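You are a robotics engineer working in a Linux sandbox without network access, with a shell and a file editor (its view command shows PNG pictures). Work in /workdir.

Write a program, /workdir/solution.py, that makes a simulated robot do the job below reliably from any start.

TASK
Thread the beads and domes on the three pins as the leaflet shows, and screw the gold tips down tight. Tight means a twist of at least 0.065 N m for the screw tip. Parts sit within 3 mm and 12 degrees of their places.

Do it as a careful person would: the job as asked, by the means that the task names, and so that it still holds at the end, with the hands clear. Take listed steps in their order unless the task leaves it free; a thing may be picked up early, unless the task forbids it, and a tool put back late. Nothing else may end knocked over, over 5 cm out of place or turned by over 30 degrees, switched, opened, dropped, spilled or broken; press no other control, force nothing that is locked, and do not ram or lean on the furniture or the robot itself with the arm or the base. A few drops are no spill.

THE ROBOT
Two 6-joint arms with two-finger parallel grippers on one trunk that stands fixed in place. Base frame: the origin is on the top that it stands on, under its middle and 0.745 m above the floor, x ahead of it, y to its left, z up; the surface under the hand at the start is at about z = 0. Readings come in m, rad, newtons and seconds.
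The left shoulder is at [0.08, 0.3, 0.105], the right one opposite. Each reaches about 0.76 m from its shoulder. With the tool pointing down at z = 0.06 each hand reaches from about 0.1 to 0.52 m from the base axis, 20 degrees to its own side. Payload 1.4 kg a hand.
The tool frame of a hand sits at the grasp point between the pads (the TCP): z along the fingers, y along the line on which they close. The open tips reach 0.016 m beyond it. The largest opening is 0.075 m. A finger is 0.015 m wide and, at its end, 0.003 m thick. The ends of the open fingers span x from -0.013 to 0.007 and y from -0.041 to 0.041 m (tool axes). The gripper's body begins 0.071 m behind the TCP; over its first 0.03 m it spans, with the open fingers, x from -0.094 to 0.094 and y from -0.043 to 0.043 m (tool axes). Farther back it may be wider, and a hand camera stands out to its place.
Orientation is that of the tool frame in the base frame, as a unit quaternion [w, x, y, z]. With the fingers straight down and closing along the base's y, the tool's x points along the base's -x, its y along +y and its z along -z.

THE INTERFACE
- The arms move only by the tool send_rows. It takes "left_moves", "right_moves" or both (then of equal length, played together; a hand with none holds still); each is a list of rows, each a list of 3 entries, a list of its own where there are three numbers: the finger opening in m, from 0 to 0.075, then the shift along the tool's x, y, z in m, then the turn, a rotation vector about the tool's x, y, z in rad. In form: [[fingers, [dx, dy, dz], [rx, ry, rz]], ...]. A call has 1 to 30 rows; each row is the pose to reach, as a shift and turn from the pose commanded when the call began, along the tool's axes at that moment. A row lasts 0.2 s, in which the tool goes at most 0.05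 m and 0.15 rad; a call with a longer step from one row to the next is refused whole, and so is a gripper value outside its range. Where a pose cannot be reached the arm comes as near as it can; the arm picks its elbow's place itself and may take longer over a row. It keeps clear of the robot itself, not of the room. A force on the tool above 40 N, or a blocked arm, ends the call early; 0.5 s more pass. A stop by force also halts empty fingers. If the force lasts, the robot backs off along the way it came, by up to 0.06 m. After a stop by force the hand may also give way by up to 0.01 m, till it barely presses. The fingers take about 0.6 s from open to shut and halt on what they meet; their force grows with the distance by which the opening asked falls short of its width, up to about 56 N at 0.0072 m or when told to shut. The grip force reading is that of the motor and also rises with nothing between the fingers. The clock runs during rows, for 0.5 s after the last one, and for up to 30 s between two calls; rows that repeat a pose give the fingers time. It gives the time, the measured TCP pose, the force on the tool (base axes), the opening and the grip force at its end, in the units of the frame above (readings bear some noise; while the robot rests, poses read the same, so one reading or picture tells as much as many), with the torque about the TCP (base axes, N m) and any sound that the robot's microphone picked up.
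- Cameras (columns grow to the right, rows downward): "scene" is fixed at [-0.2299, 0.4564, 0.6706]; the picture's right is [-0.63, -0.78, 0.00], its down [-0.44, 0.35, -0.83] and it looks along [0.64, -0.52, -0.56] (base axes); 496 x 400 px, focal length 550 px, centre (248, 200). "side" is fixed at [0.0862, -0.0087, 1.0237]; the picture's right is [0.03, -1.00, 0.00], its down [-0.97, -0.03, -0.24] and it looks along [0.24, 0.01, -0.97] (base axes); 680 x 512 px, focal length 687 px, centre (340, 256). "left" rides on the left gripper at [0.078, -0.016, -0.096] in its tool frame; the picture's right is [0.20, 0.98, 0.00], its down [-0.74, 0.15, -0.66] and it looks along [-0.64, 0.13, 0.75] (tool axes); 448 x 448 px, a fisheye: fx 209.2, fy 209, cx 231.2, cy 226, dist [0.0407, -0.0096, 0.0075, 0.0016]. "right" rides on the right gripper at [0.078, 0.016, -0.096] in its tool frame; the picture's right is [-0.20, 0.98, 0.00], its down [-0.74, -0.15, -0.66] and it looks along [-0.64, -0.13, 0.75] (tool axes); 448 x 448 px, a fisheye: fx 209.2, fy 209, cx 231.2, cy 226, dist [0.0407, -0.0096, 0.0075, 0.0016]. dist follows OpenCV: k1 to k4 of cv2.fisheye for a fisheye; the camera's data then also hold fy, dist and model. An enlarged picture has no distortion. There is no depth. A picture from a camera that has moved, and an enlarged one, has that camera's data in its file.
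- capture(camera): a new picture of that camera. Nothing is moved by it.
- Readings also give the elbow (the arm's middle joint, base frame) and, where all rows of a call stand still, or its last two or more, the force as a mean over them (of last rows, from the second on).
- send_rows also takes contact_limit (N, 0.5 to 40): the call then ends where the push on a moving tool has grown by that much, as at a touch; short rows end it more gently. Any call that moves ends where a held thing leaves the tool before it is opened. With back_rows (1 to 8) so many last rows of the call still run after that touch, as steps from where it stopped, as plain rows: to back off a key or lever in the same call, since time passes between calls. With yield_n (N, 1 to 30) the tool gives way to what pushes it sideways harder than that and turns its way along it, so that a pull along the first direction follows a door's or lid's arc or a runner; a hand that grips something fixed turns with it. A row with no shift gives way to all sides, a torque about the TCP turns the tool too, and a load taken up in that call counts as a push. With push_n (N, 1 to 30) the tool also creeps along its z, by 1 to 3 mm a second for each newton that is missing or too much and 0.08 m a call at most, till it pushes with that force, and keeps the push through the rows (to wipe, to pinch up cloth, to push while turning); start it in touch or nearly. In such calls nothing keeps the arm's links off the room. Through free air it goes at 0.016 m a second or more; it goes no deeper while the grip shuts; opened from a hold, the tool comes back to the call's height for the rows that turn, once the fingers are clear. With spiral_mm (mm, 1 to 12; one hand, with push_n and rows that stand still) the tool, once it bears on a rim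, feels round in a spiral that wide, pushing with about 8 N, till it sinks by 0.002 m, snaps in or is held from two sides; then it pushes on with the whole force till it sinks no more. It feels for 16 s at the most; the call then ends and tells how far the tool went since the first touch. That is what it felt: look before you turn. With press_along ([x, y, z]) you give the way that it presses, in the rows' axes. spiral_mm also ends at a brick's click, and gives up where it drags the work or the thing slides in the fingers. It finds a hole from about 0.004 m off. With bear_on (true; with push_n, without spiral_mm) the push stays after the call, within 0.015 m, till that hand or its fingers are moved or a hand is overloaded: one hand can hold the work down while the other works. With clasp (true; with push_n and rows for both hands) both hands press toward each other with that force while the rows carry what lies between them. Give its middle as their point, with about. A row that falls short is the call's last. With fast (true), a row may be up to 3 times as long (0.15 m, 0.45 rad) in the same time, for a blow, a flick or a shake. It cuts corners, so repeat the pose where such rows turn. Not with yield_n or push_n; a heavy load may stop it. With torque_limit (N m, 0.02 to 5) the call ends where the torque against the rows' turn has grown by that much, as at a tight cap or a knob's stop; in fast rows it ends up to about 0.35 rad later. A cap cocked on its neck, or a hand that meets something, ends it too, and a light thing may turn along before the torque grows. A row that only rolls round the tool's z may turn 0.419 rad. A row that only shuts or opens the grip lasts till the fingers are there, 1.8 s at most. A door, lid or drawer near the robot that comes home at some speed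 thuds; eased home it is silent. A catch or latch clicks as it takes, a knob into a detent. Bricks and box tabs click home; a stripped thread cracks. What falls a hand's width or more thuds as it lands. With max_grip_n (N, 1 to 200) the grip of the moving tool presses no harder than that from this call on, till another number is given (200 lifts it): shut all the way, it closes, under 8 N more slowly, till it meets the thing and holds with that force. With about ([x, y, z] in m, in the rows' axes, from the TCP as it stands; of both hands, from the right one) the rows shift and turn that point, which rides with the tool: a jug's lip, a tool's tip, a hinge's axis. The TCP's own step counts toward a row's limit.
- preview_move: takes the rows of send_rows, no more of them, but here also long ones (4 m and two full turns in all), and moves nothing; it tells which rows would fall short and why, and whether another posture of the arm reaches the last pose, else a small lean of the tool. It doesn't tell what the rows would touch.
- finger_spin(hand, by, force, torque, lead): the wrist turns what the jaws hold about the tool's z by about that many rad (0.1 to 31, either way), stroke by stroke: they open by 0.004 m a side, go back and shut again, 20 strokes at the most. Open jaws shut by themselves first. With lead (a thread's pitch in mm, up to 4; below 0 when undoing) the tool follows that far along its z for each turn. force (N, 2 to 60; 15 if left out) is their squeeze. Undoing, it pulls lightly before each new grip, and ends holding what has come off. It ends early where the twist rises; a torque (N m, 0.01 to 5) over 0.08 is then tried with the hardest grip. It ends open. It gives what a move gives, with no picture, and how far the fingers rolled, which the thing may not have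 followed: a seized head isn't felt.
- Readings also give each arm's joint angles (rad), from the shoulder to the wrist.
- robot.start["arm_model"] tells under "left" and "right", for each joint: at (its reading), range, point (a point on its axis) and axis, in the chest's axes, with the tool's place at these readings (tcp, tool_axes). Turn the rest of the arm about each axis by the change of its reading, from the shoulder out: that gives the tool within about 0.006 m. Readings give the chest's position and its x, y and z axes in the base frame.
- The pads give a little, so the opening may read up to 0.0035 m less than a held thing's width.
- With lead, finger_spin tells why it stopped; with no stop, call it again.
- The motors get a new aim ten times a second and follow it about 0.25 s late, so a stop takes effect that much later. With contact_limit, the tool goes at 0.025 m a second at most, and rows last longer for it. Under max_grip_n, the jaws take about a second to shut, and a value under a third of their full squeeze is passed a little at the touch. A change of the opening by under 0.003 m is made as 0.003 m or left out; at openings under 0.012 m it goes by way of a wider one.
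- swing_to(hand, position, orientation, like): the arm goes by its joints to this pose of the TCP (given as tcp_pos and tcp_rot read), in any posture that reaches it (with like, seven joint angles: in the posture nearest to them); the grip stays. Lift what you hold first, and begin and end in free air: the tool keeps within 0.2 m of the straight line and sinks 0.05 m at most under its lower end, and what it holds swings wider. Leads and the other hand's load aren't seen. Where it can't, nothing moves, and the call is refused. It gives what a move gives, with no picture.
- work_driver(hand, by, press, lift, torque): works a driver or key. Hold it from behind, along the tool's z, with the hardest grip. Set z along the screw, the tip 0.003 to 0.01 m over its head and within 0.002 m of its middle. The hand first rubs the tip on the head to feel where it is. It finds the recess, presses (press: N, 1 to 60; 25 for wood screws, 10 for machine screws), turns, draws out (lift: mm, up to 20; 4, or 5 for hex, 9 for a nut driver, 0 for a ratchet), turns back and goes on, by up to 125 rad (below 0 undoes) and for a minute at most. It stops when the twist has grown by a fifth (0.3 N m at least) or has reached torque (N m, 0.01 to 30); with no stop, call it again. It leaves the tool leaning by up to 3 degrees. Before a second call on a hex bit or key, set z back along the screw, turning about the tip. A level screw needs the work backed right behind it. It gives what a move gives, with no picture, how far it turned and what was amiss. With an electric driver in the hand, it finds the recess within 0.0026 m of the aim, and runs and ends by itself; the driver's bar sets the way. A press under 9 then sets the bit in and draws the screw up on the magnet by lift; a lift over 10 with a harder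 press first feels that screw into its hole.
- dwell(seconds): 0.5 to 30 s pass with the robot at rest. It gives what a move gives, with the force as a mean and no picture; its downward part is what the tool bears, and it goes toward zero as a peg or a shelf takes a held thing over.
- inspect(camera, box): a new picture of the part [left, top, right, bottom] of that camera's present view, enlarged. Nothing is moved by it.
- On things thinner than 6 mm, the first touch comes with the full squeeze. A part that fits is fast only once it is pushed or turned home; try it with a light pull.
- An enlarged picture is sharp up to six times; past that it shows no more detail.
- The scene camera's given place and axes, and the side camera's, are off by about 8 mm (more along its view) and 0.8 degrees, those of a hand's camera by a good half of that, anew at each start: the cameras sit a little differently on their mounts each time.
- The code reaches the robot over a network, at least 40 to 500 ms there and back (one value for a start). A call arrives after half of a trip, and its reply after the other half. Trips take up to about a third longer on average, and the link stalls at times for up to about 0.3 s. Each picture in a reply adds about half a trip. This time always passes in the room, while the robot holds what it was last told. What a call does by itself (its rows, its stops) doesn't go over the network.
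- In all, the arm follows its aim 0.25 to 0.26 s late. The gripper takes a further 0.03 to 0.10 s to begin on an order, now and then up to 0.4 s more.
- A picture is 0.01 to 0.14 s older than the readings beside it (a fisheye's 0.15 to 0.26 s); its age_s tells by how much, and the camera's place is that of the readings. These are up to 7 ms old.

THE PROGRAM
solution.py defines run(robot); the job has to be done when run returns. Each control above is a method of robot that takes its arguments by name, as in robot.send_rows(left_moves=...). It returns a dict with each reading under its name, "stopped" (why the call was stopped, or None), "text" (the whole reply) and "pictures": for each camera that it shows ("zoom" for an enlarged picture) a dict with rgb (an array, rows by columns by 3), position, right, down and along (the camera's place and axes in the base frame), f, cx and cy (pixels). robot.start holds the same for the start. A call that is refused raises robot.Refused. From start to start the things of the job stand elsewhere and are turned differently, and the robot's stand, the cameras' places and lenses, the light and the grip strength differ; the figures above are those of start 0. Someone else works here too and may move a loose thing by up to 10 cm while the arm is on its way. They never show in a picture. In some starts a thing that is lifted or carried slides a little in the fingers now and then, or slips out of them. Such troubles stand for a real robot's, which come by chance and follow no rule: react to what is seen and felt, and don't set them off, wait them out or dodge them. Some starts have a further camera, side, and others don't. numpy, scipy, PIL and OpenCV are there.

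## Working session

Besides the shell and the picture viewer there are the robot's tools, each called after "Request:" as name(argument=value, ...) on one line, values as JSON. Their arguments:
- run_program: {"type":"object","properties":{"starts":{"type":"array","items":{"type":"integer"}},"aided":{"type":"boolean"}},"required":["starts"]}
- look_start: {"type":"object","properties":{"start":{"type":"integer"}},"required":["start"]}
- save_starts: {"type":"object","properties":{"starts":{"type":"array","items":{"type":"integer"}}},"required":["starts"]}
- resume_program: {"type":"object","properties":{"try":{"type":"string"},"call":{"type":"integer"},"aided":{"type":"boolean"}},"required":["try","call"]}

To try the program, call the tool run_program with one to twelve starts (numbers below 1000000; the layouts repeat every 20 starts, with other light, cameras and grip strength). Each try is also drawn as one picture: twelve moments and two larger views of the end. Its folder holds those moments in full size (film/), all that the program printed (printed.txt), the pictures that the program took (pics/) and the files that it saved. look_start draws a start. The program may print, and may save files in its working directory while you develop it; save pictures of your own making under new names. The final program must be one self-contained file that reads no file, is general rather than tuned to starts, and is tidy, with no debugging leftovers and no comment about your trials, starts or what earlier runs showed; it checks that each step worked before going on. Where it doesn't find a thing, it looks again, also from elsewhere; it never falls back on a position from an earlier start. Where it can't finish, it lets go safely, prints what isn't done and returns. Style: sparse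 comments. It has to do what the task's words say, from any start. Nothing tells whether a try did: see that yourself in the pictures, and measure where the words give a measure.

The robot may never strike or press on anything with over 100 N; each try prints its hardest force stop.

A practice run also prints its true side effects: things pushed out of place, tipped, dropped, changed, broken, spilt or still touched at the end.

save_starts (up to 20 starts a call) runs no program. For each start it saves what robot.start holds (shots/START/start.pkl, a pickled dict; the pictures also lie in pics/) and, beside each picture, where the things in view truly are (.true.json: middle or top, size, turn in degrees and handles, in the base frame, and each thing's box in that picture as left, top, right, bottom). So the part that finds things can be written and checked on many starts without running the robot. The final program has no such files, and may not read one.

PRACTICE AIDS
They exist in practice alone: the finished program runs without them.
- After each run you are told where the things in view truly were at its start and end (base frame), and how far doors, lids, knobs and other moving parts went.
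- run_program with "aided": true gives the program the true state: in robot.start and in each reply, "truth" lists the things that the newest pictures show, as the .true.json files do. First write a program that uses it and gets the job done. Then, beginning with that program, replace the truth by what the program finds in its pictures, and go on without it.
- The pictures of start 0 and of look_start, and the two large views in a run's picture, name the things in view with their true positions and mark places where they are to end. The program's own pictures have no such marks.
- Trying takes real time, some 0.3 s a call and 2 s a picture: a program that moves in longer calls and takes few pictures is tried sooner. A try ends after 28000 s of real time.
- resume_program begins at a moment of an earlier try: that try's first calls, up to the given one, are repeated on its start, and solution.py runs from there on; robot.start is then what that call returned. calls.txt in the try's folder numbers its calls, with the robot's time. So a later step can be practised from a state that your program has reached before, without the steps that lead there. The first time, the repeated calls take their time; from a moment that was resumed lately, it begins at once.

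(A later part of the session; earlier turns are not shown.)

Request:
run_program(starts=[0,1,2,3,4,5,6,7,8,9,10,11], aided=true)

```text
start 0: the program ran to its end; ended at 1030 s after 614 calls; force stops 0; side effects: lb spacer10 is still touched; picture: runs/019_start0/film.png
truly, at the start (base frame, m): spacer bead middle [0.298, 0.088, 0.023], turned -86.0 degrees; silk bead middle [0.357, 0.092, 0.028], turned -86.0 degrees; small dome middle [0.427, 0.107, 0.027], turned -86.0 degrees; spacer bead middle [0.294, 0.133, 0.023], turned -86.0 degrees; silk bead middle [0.354, 0.137, 0.028], turned -86.0 degrees; small dome middle [0.444, -0.142, 0.027], turned -86.0 degrees; spacer bead middle [0.291, 0.178, 0.023], turned -86.0 degrees; silk bead middle [0.377, -0.182, 0.028], turned -86.0 degrees; pearl bead middle [0.38, -0.227, 0.026], turned -86.0 degrees; silk bead middle [0.374, -0.137, 0.028], turned -86.0 degrees; spacer bead middle [0.314, -0.142, 0.023], turned -86.0 degrees; large dome middle [0.422, 0.172, 0.028], turned -86.0 degrees; screw tip middle [0.449, -0.202, 0.03], turned -86.0 degrees; screw tip middle [0.452, -0.247, 0.03], turned -86.0 degrees; screw tip middle [0.32, -0.231, 0.03], turned -86.0 degrees; orange t-shirt middle [0.347, 0.417, 0.032], its own corners (two of the hem, then the upper outer ends) [[0.269, 0.407, 0.001], [0.34, 0.42, 0.001], [0.403, 0.322, 0.001], [0.287, 0.489, 0.001]], the middle of its top edge [0.433, 0.4, 0.005], 20% lying open
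truly, at the end (base frame, m): spacer bead middle [0.353, 0.022, 0.05], turned 65.0 degrees; silk bead middle [0.353, 0.022, 0.063], turned 99.0 degrees; small dome middle [0.352, 0.023, 0.079], turned -10.0 degrees; spacer bead middle [0.355, -0.022, 0.142], turned -97.0 degrees; silk bead middle [0.354, 0.137, 0.028], turned -86.0 degrees; small dome middle [0.359, -0.067, 0.079], turned -155.0 degrees; spacer bead middle [0.291, 0.178, 0.023], turned -86.0 degrees; silk bead middle [0.377, -0.182, 0.028], turned -86.0 degrees; pearl bead middle [0.38, -0.227, 0.026], turned -86.0 degrees; silk bead middle [0.359, -0.067, 0.063], turned -158.0 degrees; spacer bead middle [0.359, -0.067, 0.05], turned 88.0 degrees; large dome middle [0.422, 0.172, 0.028], turned -86.0 degrees; screw tip middle [0.352, 0.022, 0.098], turned -62.0 degrees; screw tip middle [0.452, -0.247, 0.03], turned -86.0 degrees; screw tip middle [0.359, -0.068, 0.098], turned -89.0 degrees; lumba bar middle [0.355, -0.023, 0.076], turned -86.0 degrees
FAILED spacer middle

start 1: the program ran to its end; ended at 320 s after 213 calls; force stops 0; side effects: lb small02 is still touched; picture: runs/019_start1/film.png
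truly, at the start (base frame, m): spacer bead middle [0.281, 0.113, 0.023], turned -85.0 degrees; silk bead middle [0.341, 0.119, 0.028], turned -85.0 degrees; small dome middle [0.409, 0.135, 0.027], turned -85.0 degrees; spacer bead middle [0.277, 0.158, 0.023], turned -85.0 degrees; silk bead middle [0.336, 0.163, 0.028], turned -85.0 degrees; small dome middle [0.433, -0.114, 0.027], turned -85.0 degrees; spacer bead middle [0.273, 0.203, 0.023], turned -85.0 degrees; silk bead middle [0.366, -0.155, 0.028], turned -85.0 degrees; pearl bead middle [0.37, -0.2, 0.026], turned -85.0 degrees; silk bead middle [0.362, -0.11, 0.028], turned -85.0 degrees; spacer bead middle [0.302, -0.116, 0.023], turned -85.0 degrees; large dome middle [0.403, 0.2, 0.028], turned -85.0 degrees; screw tip middle [0.438, -0.174, 0.03], turned -85.0 degrees; screw tip middle [0.442, -0.218, 0.03], turned -85.0 degrees; screw tip middle [0.311, -0.206, 0.03], turned -85.0 degrees; orange t-shirt middle [0.323, 0.443, 0.032], its own corners (two of the hem, then the upper outer ends) [[0.245, 0.431, 0.001], [0.316, 0.446, 0.001], [0.382, 0.349, 0.001], [0.262, 0.514, 0.001]], the middle of its top edge [0.409, 0.428, 0.005], 20% lying open
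truly, at the end (base frame, m): spacer bead middle [0.337, 0.047, 0.05], turned -87.0 degrees; silk bead middle [0.337, 0.048, 0.063], turned -93.0 degrees; small dome middle [0.34, 0.047, 0.12], turned -102.0 degrees; spacer bead middle [0.277, 0.158, 0.023], turned -85.0 degrees; silk bead middle [0.337, 0.163, 0.028], turned -85.0 degrees; small dome middle [0.433, -0.114, 0.027], turned -85.0 degrees; spacer bead middle [0.273, 0.203, 0.023], turned -85.0 degrees; silk bead middle [0.366, -0.155, 0.028], turned -85.0 degrees; pearl bead middle [0.371, -0.2, 0.026], turned -85.0 degrees; silk bead middle [0.345, -0.042, 0.063], turned -74.0 degrees; spacer bead middle [0.346, -0.043, 0.05], turned -80.0 degrees; large dome middle [0.403, 0.2, 0.028], turned -85.0 degrees; screw tip middle [0.438, -0.174, 0.03], turned -85.0 degrees; screw tip middle [0.443, -0.218, 0.03], turned -85.0 degrees; screw tip middle [0.311, -0.206, 0.03], turned -85.0 degrees; lumba bar middle [0.342, 0.003, 0.076], turned -85.0 degrees
FAILED green left

start 2: the program ran to its end; ended at 1203 s after 592 calls; force stops 0; side effects: lb large25 is still touched; picture: runs/019_start2/film.png
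truly, at the start (base frame, m): spacer bead middle [0.293, 0.053, 0.023], turned -89.0 degrees; silk bead middle [0.353, 0.053, 0.028], turned -89.0 degrees; small dome middle [0.423, 0.064, 0.027], turned -89.0 degrees; spacer bead middle [0.293, 0.098, 0.023], turned -89.0 degrees; silk bead middle [0.353, 0.098, 0.028], turned -89.0 degrees; small dome middle [0.426, -0.186, 0.027], turned -89.0 degrees; spacer bead middle [0.292, 0.143, 0.023], turned -89.0 degrees; silk bead middle [0.356, -0.222, 0.028], turned -89.0 degrees; pearl bead middle [0.357, -0.267, 0.026], turned -89.0 degrees; silk bead middle [0.356, -0.177, 0.028], turned -89.0 degrees; spacer bead middle [0.296, -0.177, 0.023], turned -89.0 degrees; large dome middle [0.423, 0.129, 0.028], turned -89.0 degrees; screw tip middle [0.427, -0.246, 0.03], turned -89.0 degrees; screw tip middle [0.427, -0.291, 0.03], turned -89.0 degrees; screw tip middle [0.297, -0.267, 0.03], turned -89.0 degrees; orange t-shirt middle [0.363, 0.378, 0.032], its own corners (two of the hem, then the upper outer ends) [[0.284, 0.372, 0.001], [0.356, 0.381, 0.001], [0.413, 0.28, 0.001], [0.308, 0.454, 0.001]], the middle of its top edge [0.447, 0.356, 0.005], 20% lying open
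truly, at the end (base frame, m): spacer bead middle [0.344, -0.017, 0.05], turned 146.0 degrees; silk bead middle [0.344, -0.017, 0.063], turned -168.0 degrees; small dome middle [0.344, -0.016, 0.079], turned -98.0 degrees; spacer bead middle [0.292, 0.097, 0.023], turned -96.0 degrees; silk bead middle [0.353, 0.098, 0.028], turned -89.0 degrees; small dome middle [0.345, -0.106, 0.079], turned 79.0 degrees; spacer bead middle [0.293, 0.143, 0.023], turned -89.0 degrees; silk bead middle [0.356, -0.222, 0.028], turned -89.0 degrees; pearl bead middle [0.357, -0.267, 0.026], turned -89.0 degrees; silk bead middle [0.346, -0.106, 0.063], turned 108.0 degrees; spacer bead middle [0.346, -0.106, 0.05], turned 43.0 degrees; large dome middle [0.422, 0.125, 0.031], turned -75.0 degrees; screw tip middle [0.344, -0.016, 0.098], turned -61.0 degrees; screw tip middle [0.427, -0.291, 0.03], turned -89.0 degrees; screw tip middle [0.345, -0.106, 0.098], turned -77.0 degrees; lumba bar middle [0.345, -0.061, 0.076], turned -89.0 degrees
FAILED spacer middle

start 3: the program ran to its end; ended at 874 s after 494 calls; force stops 1, the hardest at 48 N; side effects: lb large25 is still touched; picture: runs/019_start3/film.png
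truly, at the start (base frame, m): spacer bead middle [0.271, 0.099, 0.023], turned -96.0 degrees; silk bead middle [0.33, 0.093, 0.028], turned -96.0 degrees; small dome middle [0.401, 0.096, 0.027], turned -96.0 degrees; spacer bead middle [0.275, 0.143, 0.023], turned -96.0 degrees; silk bead middle [0.335, 0.138, 0.028], turned -96.0 degrees; small dome middle [0.377, -0.153, 0.027], turned -96.0 degrees; spacer bead middle [0.279, 0.188, 0.023], turned -96.0 degrees; silk bead middle [0.304, -0.181, 0.028], turned -96.0 degrees; pearl bead middle [0.299, -0.226, 0.026], turned -96.0 degrees; silk bead middle [0.308, -0.136, 0.028], turned -96.0 degrees; spacer bead middle [0.248, -0.13, 0.023], turned -96.0 degrees; large dome middle [0.407, 0.161, 0.028], turned -96.0 degrees; screw tip middle [0.371, -0.213, 0.03], turned -96.0 degrees; screw tip middle [0.366, -0.257, 0.03], turned -96.0 degrees; screw tip middle [0.24, -0.22, 0.03], turned -96.0 degrees; orange t-shirt middle [0.375, 0.414, 0.032], its own corners (two of the hem, then the upper outer ends) [[0.296, 0.418, 0.001], [0.368, 0.419, 0.001], [0.414, 0.311, 0.001], [0.328, 0.496, 0.001]], the middle of its top edge [0.456, 0.384, 0.005], 20% lying open
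truly, at the end (base frame, m): spacer bead middle [0.314, 0.024, 0.05], turned -88.0 degrees; silk bead middle [0.314, 0.024, 0.063], turned -83.0 degrees; small dome middle [0.313, 0.024, 0.079], turned -66.0 degrees; spacer bead middle [0.275, 0.143, 0.023], turned -96.0 degrees; silk bead middle [0.335, 0.137, 0.028], turned -96.0 degrees; small dome middle [0.305, -0.065, 0.079], turned -78.0 degrees; spacer bead middle [0.28, 0.188, 0.023], turned -96.0 degrees; silk bead middle [0.304, -0.181, 0.028], turned -96.0 degrees; pearl bead middle [0.299, -0.226, 0.026], turned -96.0 degrees; silk bead middle [0.305, -0.066, 0.063], turned -85.0 degrees; spacer bead middle [0.305, -0.065, 0.05], turned -93.0 degrees; large dome middle [0.407, 0.162, 0.029], turned -93.0 degrees; screw tip middle [0.314, 0.024, 0.098], turned -73.0 degrees; screw tip middle [0.367, -0.258, 0.03], turned -96.0 degrees; screw tip middle [0.305, -0.065, 0.098], turned -61.0 degrees; lumba bar middle [0.309, -0.021, 0.076], turned -95.0 degrees
FAILED spacer middle

start 4: the program ran to its end; ended at 212 s after 171 calls; force stops 0; side effects: lb small02 is still touched; picture: runs/019_start4/film.png
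truly, at the start (base frame, m): spacer bead middle [0.255, 0.079, 0.023], turned -96.0 degrees; silk bead middle [0.314, 0.073, 0.028], turned -96.0 degrees; small dome middle [0.385, 0.075, 0.027], turned -96.0 degrees; spacer bead middle [0.26, 0.124, 0.023], turned -96.0 degrees; silk bead middle [0.319, 0.117, 0.028], turned -96.0 degrees; small dome middle [0.358, -0.174, 0.027], turned -96.0 degrees; spacer bead middle [0.265, 0.169, 0.023], turned -96.0 degrees; silk bead middle [0.284, -0.201, 0.028], turned -96.0 degrees; pearl bead middle [0.279, -0.246, 0.026], turned -96.0 degrees; silk bead middle [0.289, -0.156, 0.028], turned -96.0 degrees; spacer bead middle [0.23, -0.15, 0.023], turned -96.0 degrees; large dome middle [0.392, 0.139, 0.028], turned -96.0 degrees; screw tip middle [0.351, -0.233, 0.03], turned -96.0 degrees; screw tip middle [0.346, -0.278, 0.03], turned -96.0 degrees; screw tip middle [0.22, -0.239, 0.03], turned -96.0 degrees; orange t-shirt middle [0.363, 0.394, 0.032], its own corners (two of the hem, then the upper outer ends) [[0.283, 0.398, 0.001], [0.356, 0.398, 0.001], [0.401, 0.29, 0.001], [0.317, 0.476, 0.001]], the middle of its top edge [0.443, 0.362, 0.005], 20% lying open
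truly, at the end (base frame, m): spacer bead middle [0.297, 0.004, 0.05], turned -100.0 degrees; silk bead middle [0.297, 0.004, 0.063], turned -106.0 degrees; small dome middle [0.299, 0.003, 0.119], turned -113.0 degrees; spacer bead middle [0.26, 0.124, 0.023], turned -96.0 degrees; silk bead middle [0.319, 0.117, 0.028], turned -96.0 degrees; small dome middle [0.358, -0.174, 0.027], turned -96.0 degrees; spacer bead middle [0.265, 0.168, 0.023], turned -96.0 degrees; silk bead middle [0.284, -0.201, 0.028], turned -96.0 degrees; pearl bead middle [0.28, -0.246, 0.026], turned -96.0 degrees; silk bead middle [0.287, -0.086, 0.063], turned -84.0 degrees; spacer bead middle [0.287, -0.086, 0.05], turned -67.0 degrees; large dome middle [0.392, 0.139, 0.028], turned -96.0 degrees; screw tip middle [0.351, -0.233, 0.03], turned -96.0 degrees; screw tip middle [0.346, -0.278, 0.03], turned -96.0 degrees; screw tip middle [0.22, -0.239, 0.03], turned -96.0 degrees; lumba bar middle [0.292, -0.041, 0.076], turned -96.0 degrees
FAILED green left

start 5: the program ran to its end; ended at 912 s after 459 calls; force stops 0; side effects: none; picture: runs/019_start5/film.png
truly, at the start (base frame, m): spacer bead middle [0.237, 0.154, 0.023], turned -93.0 degrees; silk bead middle [0.297, 0.151, 0.028], turned -93.0 degrees; small dome middle [0.367, 0.158, 0.027], turned -93.0 degrees; spacer bead middle [0.239, 0.199, 0.023], turned -93.0 degrees; silk bead middle [0.299, 0.196, 0.028], turned -93.0 degrees; small dome middle [0.356, -0.092, 0.027], turned -93.0 degrees; spacer bead middle [0.241, 0.244, 0.023], turned -93.0 degrees; silk bead middle [0.284, -0.124, 0.028], turned -93.0 degrees; pearl bead middle [0.282, -0.169, 0.026], turned -93.0 degrees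; silk bead middle [0.287, -0.079, 0.028], turned -93.0 degrees; spacer bead middle [0.227, -0.076, 0.023], turned -93.0 degrees; large dome middle [0.37, 0.223, 0.028], turned -93.0 degrees; screw tip middle [0.353, -0.152, 0.03], turned -93.0 degrees; screw tip middle [0.351, -0.197, 0.03], turned -93.0 degrees; screw tip middle [0.222, -0.166, 0.03], turned -93.0 degrees; orange t-shirt middle [0.325, 0.474, 0.032], its own corners (two of the hem, then the upper outer ends) [[0.246, 0.474, 0.001], [0.318, 0.478, 0.001], [0.369, 0.374, 0.001], [0.274, 0.554, 0.001]], the middle of its top edge [0.407, 0.448, 0.005], 20% lying open
truly, at the end (base frame, m): spacer bead middle [0.284, 0.082, 0.05], turned 112.0 degrees; silk bead middle [0.284, 0.082, 0.063], turned -135.0 degrees; small dome middle [0.284, 0.082, 0.079], turned -114.0 degrees; spacer bead middle [0.239, 0.199, 0.023], turned -93.0 degrees; silk bead middle [0.299, 0.196, 0.028], turned -93.0 degrees; small dome middle [0.279, -0.008, 0.079], turned -71.0 degrees; spacer bead middle [0.241, 0.244, 0.023], turned -93.0 degrees; silk bead middle [0.284, -0.124, 0.028], turned -93.0 degrees; pearl bead middle [0.282, -0.169, 0.026], turned -93.0 degrees; silk bead middle [0.28, -0.008, 0.063], turned -162.0 degrees; spacer bead middle [0.28, -0.008, 0.05], turned 100.0 degrees; large dome middle [0.371, 0.223, 0.028], turned -93.0 degrees; screw tip middle [0.284, 0.082, 0.098], turned -132.0 degrees; screw tip middle [0.351, -0.197, 0.03], turned -93.0 degrees; screw tip middle [0.279, -0.008, 0.098], turned -93.0 degrees; lumba bar middle [0.282, 0.037, 0.076], turned -93.0 degrees
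FAILED tip left

start 6: the program ran to its end; ended at 1192 s after 642 calls; force stops 0; side effects: none; picture: runs/019_start6/film.png
truly, at the start (base frame, m): spacer bead middle [0.224, 0.137, 0.023], turned -89.0 degrees; silk bead middle [0.284, 0.138, 0.028], turned -89.0 degrees; small dome middle [0.354, 0.148, 0.027], turned -89.0 degrees; spacer bead middle [0.223, 0.182, 0.023], turned -89.0 degrees; silk bead middle [0.283, 0.183, 0.028], turned -89.0 degrees; small dome middle [0.356, -0.102, 0.027], turned -89.0 degrees; spacer bead middle [0.223, 0.227, 0.023], turned -89.0 degrees; silk bead middle [0.287, -0.137, 0.028], turned -89.0 degrees; pearl bead middle [0.287, -0.182, 0.026], turned -89.0 degrees; silk bead middle [0.286, -0.092, 0.028], turned -89.0 degrees; spacer bead middle [0.226, -0.093, 0.023], turned -89.0 degrees; large dome middle [0.353, 0.213, 0.028], turned -89.0 degrees; screw tip middle [0.357, -0.162, 0.03], turned -89.0 degrees; screw tip middle [0.357, -0.207, 0.03], turned -89.0 degrees; screw tip middle [0.227, -0.183, 0.03], turned -89.0 degrees; orange t-shirt middle [0.293, 0.462, 0.032], its own corners (two of the hem, then the upper outer ends) [[0.214, 0.457, 0.001], [0.286, 0.466, 0.001], [0.343, 0.364, 0.001], [0.238, 0.538, 0.001]], the middle of its top edge [0.377, 0.44, 0.005], 20% lying open
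truly, at the end (base frame, m): spacer bead middle [0.275, 0.066, 0.05], turned -83.0 degrees; silk bead middle [0.275, 0.066, 0.063], turned -68.0 degrees; small dome middle [0.275, 0.066, 0.079], turned -49.0 degrees; spacer bead middle [0.276, 0.022, 0.05], turned -117.0 degrees; silk bead middle [0.275, 0.022, 0.093], turned -114.0 degrees; small dome middle [0.276, -0.023, 0.079], turned 102.0 degrees; spacer bead middle [0.275, 0.022, 0.105], turned -162.0 degrees; silk bead middle [0.275, 0.022, 0.063], turned -75.0 degrees; pearl bead middle [0.275, 0.022, 0.078], turned -63.0 degrees; silk bead middle [0.276, -0.023, 0.063], turned -5.0 degrees; spacer bead middle [0.276, -0.023, 0.05], turned -40.0 degrees; large dome middle [0.275, 0.022, 0.119], turned -86.0 degrees; screw tip middle [0.274, 0.067, 0.098], turned -61.0 degrees; screw tip middle [0.275, 0.022, 0.139], turned -97.0 degrees; screw tip middle [0.276, -0.023, 0.098], turned -62.0 degrees; orange t-shirt middle [0.293, 0.462, 0.032], its own corners (two of the hem, then the upper outer ends) [[0.214, 0.457, 0.001], [0.286, 0.466, 0.001], [0.343, 0.364, 0.001], [0.238, 0.538, 0.001]], the middle of its top edge [0.377, 0.44, 0.005], 20% lying open

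start 7: the program ran to its end; ended at 1311 s after 699 calls; force stops 0; side effects: none; picture: runs/019_start7/film.png
truly, at the start (base frame, m): spacer bead middle [0.187, 0.088, 0.023], turned -93.0 degrees; silk bead middle [0.247, 0.085, 0.028], turned -93.0 degrees; small dome middle [0.318, 0.092, 0.027], turned -93.0 degrees; spacer bead middle [0.189, 0.133, 0.023], turned -93.0 degrees; silk bead middle [0.249, 0.13, 0.028], turned -93.0 degrees; small dome middle [0.306, -0.158, 0.027], turned -93.0 degrees; spacer bead middle [0.192, 0.178, 0.023], turned -93.0 degrees; silk bead middle [0.234, -0.19, 0.028], turned -93.0 degrees; pearl bead middle [0.232, -0.235, 0.026], turned -93.0 degrees; silk bead middle [0.236, -0.145, 0.028], turned -93.0 degrees; spacer bead middle [0.176, -0.142, 0.023], turned -93.0 degrees; large dome middle [0.321, 0.157, 0.028], turned -93.0 degrees; screw tip middle [0.303, -0.218, 0.03], turned -93.0 degrees; screw tip middle [0.3, -0.263, 0.03], turned -93.0 degrees; screw tip middle [0.172, -0.232, 0.03], turned -93.0 degrees; orange t-shirt middle [0.276, 0.408, 0.032], its own corners (two of the hem, then the upper outer ends) [[0.197, 0.408, 0.001], [0.269, 0.412, 0.001], [0.32, 0.307, 0.001], [0.225, 0.488, 0.001]], the middle of its top edge [0.358, 0.382, 0.005], 20% lying open
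truly, at the end (base frame, m): spacer bead middle [0.233, 0.015, 0.05], turned -28.0 degrees; silk bead middle [0.233, 0.015, 0.063], turned 42.0 degrees; small dome middle [0.233, 0.015, 0.079], turned -148.0 degrees; spacer bead middle [0.232, -0.029, 0.05], turned -148.0 degrees; silk bead middle [0.232, -0.03, 0.093], turned -106.0 degrees; small dome middle [0.23, -0.075, 0.079], turned -70.0 degrees; spacer bead middle [0.232, -0.03, 0.105], turned -145.0 degrees; silk bead middle [0.231, -0.03, 0.063], turned -70.0 degrees; pearl bead middle [0.231, -0.03, 0.078], turned -11.0 degrees; silk bead middle [0.229, -0.075, 0.063], turned -79.0 degrees; spacer bead middle [0.23, -0.075, 0.05], turned -47.0 degrees; large dome middle [0.232, -0.03, 0.119], turned 27.0 degrees; screw tip middle [0.23, -0.075, 0.098], turned -73.0 degrees; screw tip middle [0.232, -0.03, 0.139], turned -93.0 degrees; screw tip middle [0.234, 0.015, 0.098], turned -23.0 degrees; orange t-shirt middle [0.276, 0.408, 0.032], its own corners (two of the hem, then the upper outer ends) [[0.197, 0.408, 0.001], [0.269, 0.412, 0.001], [0.32, 0.307, 0.001], [0.225, 0.488, 0.001]], the middle of its top edge [0.358, 0.382, 0.005], 20% lying open

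start 8: the program ran to its end; ended at 1370 s after 853 calls; force stops 0; side effects: none; picture: runs/019_start8/film.png
truly, at the start (base frame, m): spacer bead middle [0.191, 0.069, 0.023], turned -90.0 degrees; silk bead middle [0.251, 0.069, 0.028], turned -90.0 degrees; small dome middle [0.321, 0.079, 0.027], turned -90.0 degrees; spacer bead middle [0.191, 0.114, 0.023], turned -90.0 degrees; silk bead middle [0.251, 0.114, 0.028], turned -90.0 degrees; small dome middle [0.321, -0.171, 0.027], turned -90.0 degrees; spacer bead middle [0.19, 0.159, 0.023], turned -90.0 degrees; silk bead middle [0.251, -0.206, 0.028], turned -90.0 degrees; pearl bead middle [0.252, -0.251, 0.026], turned -90.0 degrees; silk bead middle [0.251, -0.161, 0.028], turned -90.0 degrees; spacer bead middle [0.191, -0.161, 0.023], turned -90.0 degrees; large dome middle [0.32, 0.144, 0.028], turned -90.0 degrees; screw tip middle [0.322, -0.231, 0.03], turned -90.0 degrees; screw tip middle [0.322, -0.276, 0.03], turned -90.0 degrees; screw tip middle [0.192, -0.251, 0.03], turned -90.0 degrees; orange t-shirt middle [0.263, 0.394, 0.032], its own corners (two of the hem, then the upper outer ends) [[0.184, 0.389, 0.001], [0.256, 0.397, 0.001], [0.312, 0.295, 0.001], [0.208, 0.47, 0.001]], the middle of its top edge [0.347, 0.371, 0.005], 20% lying open
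truly, at the end (base frame, m): spacer bead middle [0.24, -0.001, 0.05], turned -2.0 degrees; silk bead middle [0.24, -0.001, 0.063], turned 54.0 degrees; small dome middle [0.24, -0.001, 0.079], turned -14.0 degrees; spacer bead middle [0.241, -0.045, 0.05], turned -91.0 degrees; silk bead middle [0.241, -0.046, 0.093], turned -100.0 degrees; small dome middle [0.242, -0.09, 0.079], turned -68.0 degrees; spacer bead middle [0.241, -0.046, 0.105], turned -140.0 degrees; silk bead middle [0.241, -0.046, 0.063], turned -31.0 degrees; pearl bead middle [0.241, -0.046, 0.078], turned -12.0 degrees; silk bead middle [0.242, -0.091, 0.063], turned -75.0 degrees; spacer bead middle [0.241, -0.09, 0.05], turned -44.0 degrees; large dome middle [0.241, -0.045, 0.119], turned 174.0 degrees; screw tip middle [0.242, -0.091, 0.098], turned -71.0 degrees; screw tip middle [0.241, -0.046, 0.139], turned -79.0 degrees; screw tip middle [0.241, -0.001, 0.098], turned -6.0 degrees; orange t-shirt middle [0.263, 0.394, 0.032], its own corners (two of the hem, then the upper outer ends) [[0.184, 0.389, 0.001], [0.256, 0.397, 0.001], [0.312, 0.295, 0.001], [0.208, 0.47, 0.001]], the middle of its top edge [0.347, 0.371, 0.005], 20% lying open

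start 9: the program ran to its end; ended at 1357 s after 774 calls; force stops 0; side effects: none; picture: runs/019_start9/film.png
truly, at the start (base frame, m): spacer bead middle [0.215, 0.098, 0.023], turned -90.0 degrees; silk bead middle [0.275, 0.097, 0.028], turned -90.0 degrees; small dome middle [0.345, 0.107, 0.027], turned -90.0 degrees; spacer bead middle [0.215, 0.143, 0.023], turned -90.0 degrees; silk bead middle [0.275, 0.142, 0.028], turned -90.0 degrees; small dome middle [0.343, -0.143, 0.027], turned -90.0 degrees; spacer bead middle [0.216, 0.188, 0.023], turned -90.0 degrees; silk bead middle [0.273, -0.178, 0.028], turned -90.0 degrees; pearl bead middle [0.273, -0.223, 0.026], turned -90.0 degrees; silk bead middle [0.273, -0.133, 0.028], turned -90.0 degrees; spacer bead middle [0.213, -0.132, 0.023], turned -90.0 degrees; large dome middle [0.345, 0.172, 0.028], turned -90.0 degrees; screw tip middle [0.343, -0.203, 0.03], turned -90.0 degrees; screw tip middle [0.342, -0.248, 0.03], turned -90.0 degrees; screw tip middle [0.213, -0.222, 0.03], turned -90.0 degrees; orange t-shirt middle [0.29, 0.422, 0.032], its own corners (two of the hem, then the upper outer ends) [[0.211, 0.418, 0.001], [0.284, 0.425, 0.001], [0.339, 0.322, 0.001], [0.236, 0.499, 0.001]], the middle of its top edge [0.374, 0.398, 0.005], 20% lying open
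truly, at the end (base frame, m): spacer bead middle [0.265, 0.027, 0.05], turned 157.0 degrees; silk bead middle [0.265, 0.027, 0.063], turned -89.0 degrees; small dome middle [0.265, 0.027, 0.079], turned -89.0 degrees; spacer bead middle [0.265, -0.018, 0.05], turned -102.0 degrees; silk bead middle [0.264, -0.019, 0.093], turned -51.0 degrees; small dome middle [0.265, -0.064, 0.079], turned -40.0 degrees; spacer bead middle [0.265, -0.019, 0.105], turned -49.0 degrees; silk bead middle [0.265, -0.019, 0.063], turned -20.0 degrees; pearl bead middle [0.265, -0.019, 0.078], turned 24.0 degrees; silk bead middle [0.265, -0.064, 0.063], turned 76.0 degrees; spacer bead middle [0.265, -0.064, 0.05], turned 32.0 degrees; large dome middle [0.264, -0.018, 0.119], turned 141.0 degrees; screw tip middle [0.264, -0.063, 0.098], turned -69.0 degrees; screw tip middle [0.265, 0.027, 0.098], turned -53.0 degrees; screw tip middle [0.265, -0.018, 0.139], turned -56.0 degrees; orange t-shirt middle [0.29, 0.422, 0.032], its own corners (two of the hem, then the upper outer ends) [[0.211, 0.418, 0.001], [0.284, 0.425, 0.001], [0.339, 0.322, 0.001], [0.236, 0.499, 0.001]], the middle of its top edge [0.374, 0.398, 0.005], 20% lying open

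start 10: the program ran to its end; ended at 295 s after 203 calls; force stops 0; side effects: lb small12 is still touched; picture: runs/019_start10/film.png
truly, at the start (base frame, m): spacer bead middle [0.275, 0.247, 0.023], turned -84.0 degrees; silk bead middle [0.334, 0.253, 0.028], turned -84.0 degrees; small dome middle [0.403, 0.27, 0.027], turned -84.0 degrees; spacer bead middle [0.27, 0.292, 0.023], turned -84.0 degrees; silk bead middle [0.33, 0.298, 0.028], turned -84.0 degrees; small dome middle [0.428, 0.021, 0.027], turned -84.0 degrees; spacer bead middle [0.266, 0.337, 0.023], turned -84.0 degrees; silk bead middle [0.362, -0.021, 0.028], turned -84.0 degrees; pearl bead middle [0.366, -0.065, 0.026], turned -84.0 degrees; silk bead middle [0.357, 0.024, 0.028], turned -84.0 degrees; spacer bead middle [0.297, 0.018, 0.023], turned -84.0 degrees; large dome middle [0.397, 0.335, 0.028], turned -84.0 degrees; screw tip middle [0.434, -0.038, 0.03], turned -84.0 degrees; screw tip middle [0.438, -0.083, 0.03], turned -84.0 degrees; screw tip middle [0.306, -0.071, 0.03], turned -84.0 degrees; lumba bar middle [0.336, 0.138, 0.076], turned -84.0 degrees
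truly, at the end (base frame, m): spacer bead middle [0.332, 0.182, 0.05], turned -112.0 degrees; silk bead middle [0.332, 0.182, 0.063], turned -126.0 degrees; small dome middle [0.332, 0.182, 0.079], turned -100.0 degrees; spacer bead middle [0.27, 0.292, 0.023], turned -84.0 degrees; silk bead middle [0.33, 0.298, 0.028], turned -84.0 degrees; small dome middle [0.342, 0.092, 0.093], turned -112.0 degrees; spacer bead middle [0.266, 0.337, 0.023], turned -84.0 degrees; silk bead middle [0.362, -0.021, 0.028], turned -84.0 degrees; pearl bead middle [0.366, -0.065, 0.026], turned -84.0 degrees; silk bead middle [0.341, 0.093, 0.063], turned -93.0 degrees; spacer bead middle [0.34, 0.092, 0.05], turned -58.0 degrees; large dome middle [0.397, 0.335, 0.028], turned -84.0 degrees; screw tip middle [0.434, -0.039, 0.03], turned -84.0 degrees; screw tip middle [0.438, -0.083, 0.03], turned -84.0 degrees; screw tip middle [0.306, -0.071, 0.03], turned -84.0 degrees; lumba bar middle [0.337, 0.137, 0.076], turned -84.0 degrees
FAILED green right

start 11: the program ran to its end; ended at 250 s after 167 calls; force stops 0; side effects: none; picture: runs/019_start11/film.png
truly, at the start (base frame, m): spacer bead middle [0.215, 0.099, 0.023], turned -91.0 degrees; silk bead middle [0.275, 0.098, 0.028], turned -91.0 degrees; small dome middle [0.345, 0.106, 0.027], turned -91.0 degrees; spacer bead middle [0.216, 0.144, 0.023], turned -91.0 degrees; silk bead middle [0.276, 0.143, 0.028], turned -91.0 degrees; small dome middle [0.339, -0.144, 0.027], turned -91.0 degrees; spacer bead middle [0.217, 0.189, 0.023], turned -91.0 degrees; silk bead middle [0.268, -0.177, 0.028], turned -91.0 degrees; pearl bead middle [0.267, -0.222, 0.026], turned -91.0 degrees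; silk bead middle [0.269, -0.132, 0.028], turned -91.0 degrees; spacer bead middle [0.209, -0.131, 0.023], turned -91.0 degrees; large dome middle [0.347, 0.171, 0.028], turned -91.0 degrees; screw tip middle [0.337, -0.204, 0.03], turned -91.0 degrees; screw tip middle [0.336, -0.249, 0.03], turned -91.0 degrees; screw tip middle [0.207, -0.221, 0.03], turned -91.0 degrees; orange t-shirt middle [0.296, 0.422, 0.032], its own corners (two of the hem, then the upper outer ends) [[0.217, 0.419, 0.001], [0.289, 0.426, 0.001], [0.342, 0.322, 0.001], [0.243, 0.5, 0.001]], the middle of its top edge [0.379, 0.397, 0.005], 20% lying open
truly, at the end (base frame, m): spacer bead middle [0.263, 0.028, 0.05], turned -95.0 degrees; silk bead middle [0.263, 0.028, 0.063], turned -103.0 degrees; small dome middle [0.263, 0.028, 0.079], turned -105.0 degrees; spacer bead middle [0.216, 0.144, 0.023], turned -91.0 degrees; silk bead middle [0.276, 0.143, 0.028], turned -91.0 degrees; small dome middle [0.339, -0.144, 0.027], turned -91.0 degrees; spacer bead middle [0.217, 0.189, 0.023], turned -91.0 degrees; silk bead middle [0.268, -0.177, 0.028], turned -91.0 degrees; pearl bead middle [0.267, -0.222, 0.026], turned -91.0 degrees; silk bead middle [0.261, -0.063, 0.063], turned -83.0 degrees; spacer bead middle [0.261, -0.063, 0.05], turned -65.0 degrees; large dome middle [0.347, 0.171, 0.028], turned -91.0 degrees; screw tip middle [0.337, -0.204, 0.03], turned -91.0 degrees; screw tip middle [0.336, -0.249, 0.03], turned -91.0 degrees; screw tip middle [0.207, -0.221, 0.03], turned -91.0 degrees; lumba bar middle [0.262, -0.017, 0.076], turned -92.0 degrees
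FAILED green right
```

```bash
cd /workdir && ls && ls runs | tail -20 && wc -l src/* dev/*.py && for d in runs/019_*; do echo "== $d"; tail -n 6 $d/notes.txt | cut -c1-260; done
```

```text
dev
old
pics
runs
shots
solution.py
src
start0
viz
012_start0
013_start0
014_start0
015_start0
016_start0
017_start0
018_start10
018_start7
019_start0
019_start1
019_start10
019_start11
019_start2
019_start3
019_start4
019_start5
019_start6
019_start7
019_start8
019_start9
    82 src/a_geo.py
   273 src/b_vis.py
   126 src/c_find.py
    45 src/d_kin.py
   345 src/e_hand.py
   192 src/f_job.py
     1 dev/all.py
    13 dev/an1.py
    23 dev/base.py
     1 dev/beads.py
    63 dev/common.py
    24 dev/e1.py
    24 dev/e10.py
    25 dev/e2.py
    21 dev/e3.py
    27 dev/e4.py
    23 dev/e5.py
    23 dev/e6.py
    25 dev/e7.py
    53 dev/e8.py
    35 dev/e9.py
     1 dev/few.py
    39 dev/kin.py
    13 dev/lay.py
    31 dev/lib.py
    49 dev/log.py
    14 dev/mont.py
    11 dev/show.py
     6 dev/sub.py
    18 dev/t1.py
    10 dev/t10.py
    13 dev/t11.py
    84 dev/t12.py
    16 dev/t13.py
    15 dev/t14.py
    19 dev/t15.py
    15 dev/t16.py
    15 dev/t17.py
    25 dev/t18.py
    47 dev/t2.py
    19 dev/t3.py
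    51 dev/t4.py
    11 dev/t5.py
    14 dev/t6.py
    17 dev/t7.py
    23 dev/t8.py
     8 dev/t9.py
     8 dev/tile.py
    22 dev/tri.py
  2058 total
== runs/019_start0
    hand.sink(self.align(hand, pin, plan.put, bias) + 9 * MM)
              ~~~~~~~~~~^^^^^^^^^^^^^^^^^^^^^^^^^^^
  File "solution.py", line 997, in align
    raise Trouble(f'the {hand.side} hand does not settle over the {pin} pin')
<run_path>.Trouble: the left hand does not settle over the middle pin

== runs/019_start1
    self.thread(plan)
    ~~~~~~~~~~~^^^^^^
  File "solution.py", line 1015, in thread
    raise Trouble(f'the {kind} does not go on the {pin} pin')
<run_path>.Trouble: the green does not go on the left pin

== runs/019_start10
    try: return _look(s,*a,**k)
                ~~~~~^^^^^^^^^^
  File "solution.py", line 841, in look
    raise Trouble(f'the {self.side} hand has lost sight of the kit')
<run_path>.Trouble: the left hand has lost sight of the kit

== runs/019_start11
    try: return _look(s,*a,**k)
                ~~~~~^^^^^^^^^^
  File "solution.py", line 841, in look
    raise Trouble(f'the {self.side} hand has lost sight of the kit')
<run_path>.Trouble: the right hand has lost sight of the kit

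== runs/019_start2
    self.centre(hand, point, plan.take, (1.5, 1.2, 2))
    ~~~~~~~~~~~^^^^^^^^^^^^^^^^^^^^^^^^^^^^^^^^^^^^^^^
  File "solution.py", line 964, in centre
    raise Trouble(f'the {hand.side} hand does not settle on its aim')
<run_path>.Trouble: the left hand does not settle on its aim

== runs/019_start3
    self.send([self.chain.forward(q)[0] for q in joints], **options)
    ~~~~~~~~~^^^^^^^^^^^^^^^^^^^^^^^^^^^^^^^^^^^^^^^^^^^^^^^^^^^^^^^
  File "solution.py", line 599, in send
    raise Stopped(str(reply['stopped']))
<run_path>.Stopped: stopped in row 3 (left hand): the force on the tool passed its limit at 48 N (the readings are from after the stop); the commanded pose is now the measured one

== runs/019_start4
    self.thread(plan)
    ~~~~~~~~~~~^^^^^^
  File "solution.py", line 1015, in thread
    raise Trouble(f'the {kind} does not go on the {pin} pin')
<run_path>.Trouble: the green does not go on the left pin

== runs/019_start5
    self.send([self.chain.forward(q)[0] for q in joints], **options)
    ~~~~~~~~~^^^^^^^^^^^^^^^^^^^^^^^^^^^^^^^^^^^^^^^^^^^^^^^^^^^^^^^
  File "solution.py", line 599, in send
    raise Stopped(str(reply['stopped']))
<run_path>.Stopped: stopped in row 5 (right hand): the held thing left the tool; the commanded pose is now the measured one

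== runs/019_start6
548 t=953   gap [-0.1 0.1 3.6] lean [0.3 1.4] 0.70/296 1.00/38
550 t=956   gap [0.1 -0.1 -4.5] lean [1.0 1.5] 0.66/262 0.95/37
557 t=969   shift [-0.2 0.0 -3.1]
631 t=1174   TEXT stopped in row 7 (right hand): the torque grew by the amount asked; the commanded pose is now the measured one
636 t=1180   TEXT stopped in row 4 (right hand): the torque grew by the amount asked; the commanded pose is now the measured one
639 t=1183   sees tip 0.80
== runs/019_start7
612 t=1060   shift [-0.1 -0.8 0.0]
613 t=1060   gap [-0.3 -0.3 4.5] lean [0.3 -0.8] 0.75/314 1.00/40
615 t=1063   gap [0.6 -0.3 -5.1] lean [0.5 -0.2] 0.74/307 0.93/38
688 t=1292   TEXT stopped in row 6 (right hand): the torque grew by the amount asked; the commanded pose is now the measured one
693 t=1298   TEXT stopped in row 4 (right hand): the torque grew by the amount asked; the commanded pose is now the measured one
696 t=1301   sees tip 0.84
== runs/019_start8
752 t=1116   shift [-0.3 0.8 0.0]
753 t=1116   gap [-0.1 -0.2 3.3] lean [0.1 0.4] 0.72/306 0.95/37
755 t=1118   gap [0.7 -0.1 -5.1] lean [0.6 0.6] 0.74/303 0.98/42
842 t=1352   TEXT stopped in row 5 (right hand): the torque grew by the amount asked; the commanded pose is now the measured one
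847 t=1358   TEXT stopped in row 4 (right hand): the torque grew by the amount asked; the commanded pose is now the measured one
850 t=1361   sees tip 0.89
== runs/019_start9
678 t=1101   gap [0.6 -0.4 -5.2] lean [1.2 0.8] 0.72/291 1.00/39
685 t=1115   shift [0.8 -2.4 -3.4]
720 t=1202   shift [-0.0 2.3 0.4]
763 t=1339   TEXT stopped in row 6 (right hand): the torque grew by the amount asked; the commanded pose is now the measured one
768 t=1345   TEXT stopped in row 4 (right hand): the torque grew by the amount asked; the commanded pose is now the measured one
771 t=1348   sees tip 0.83
```

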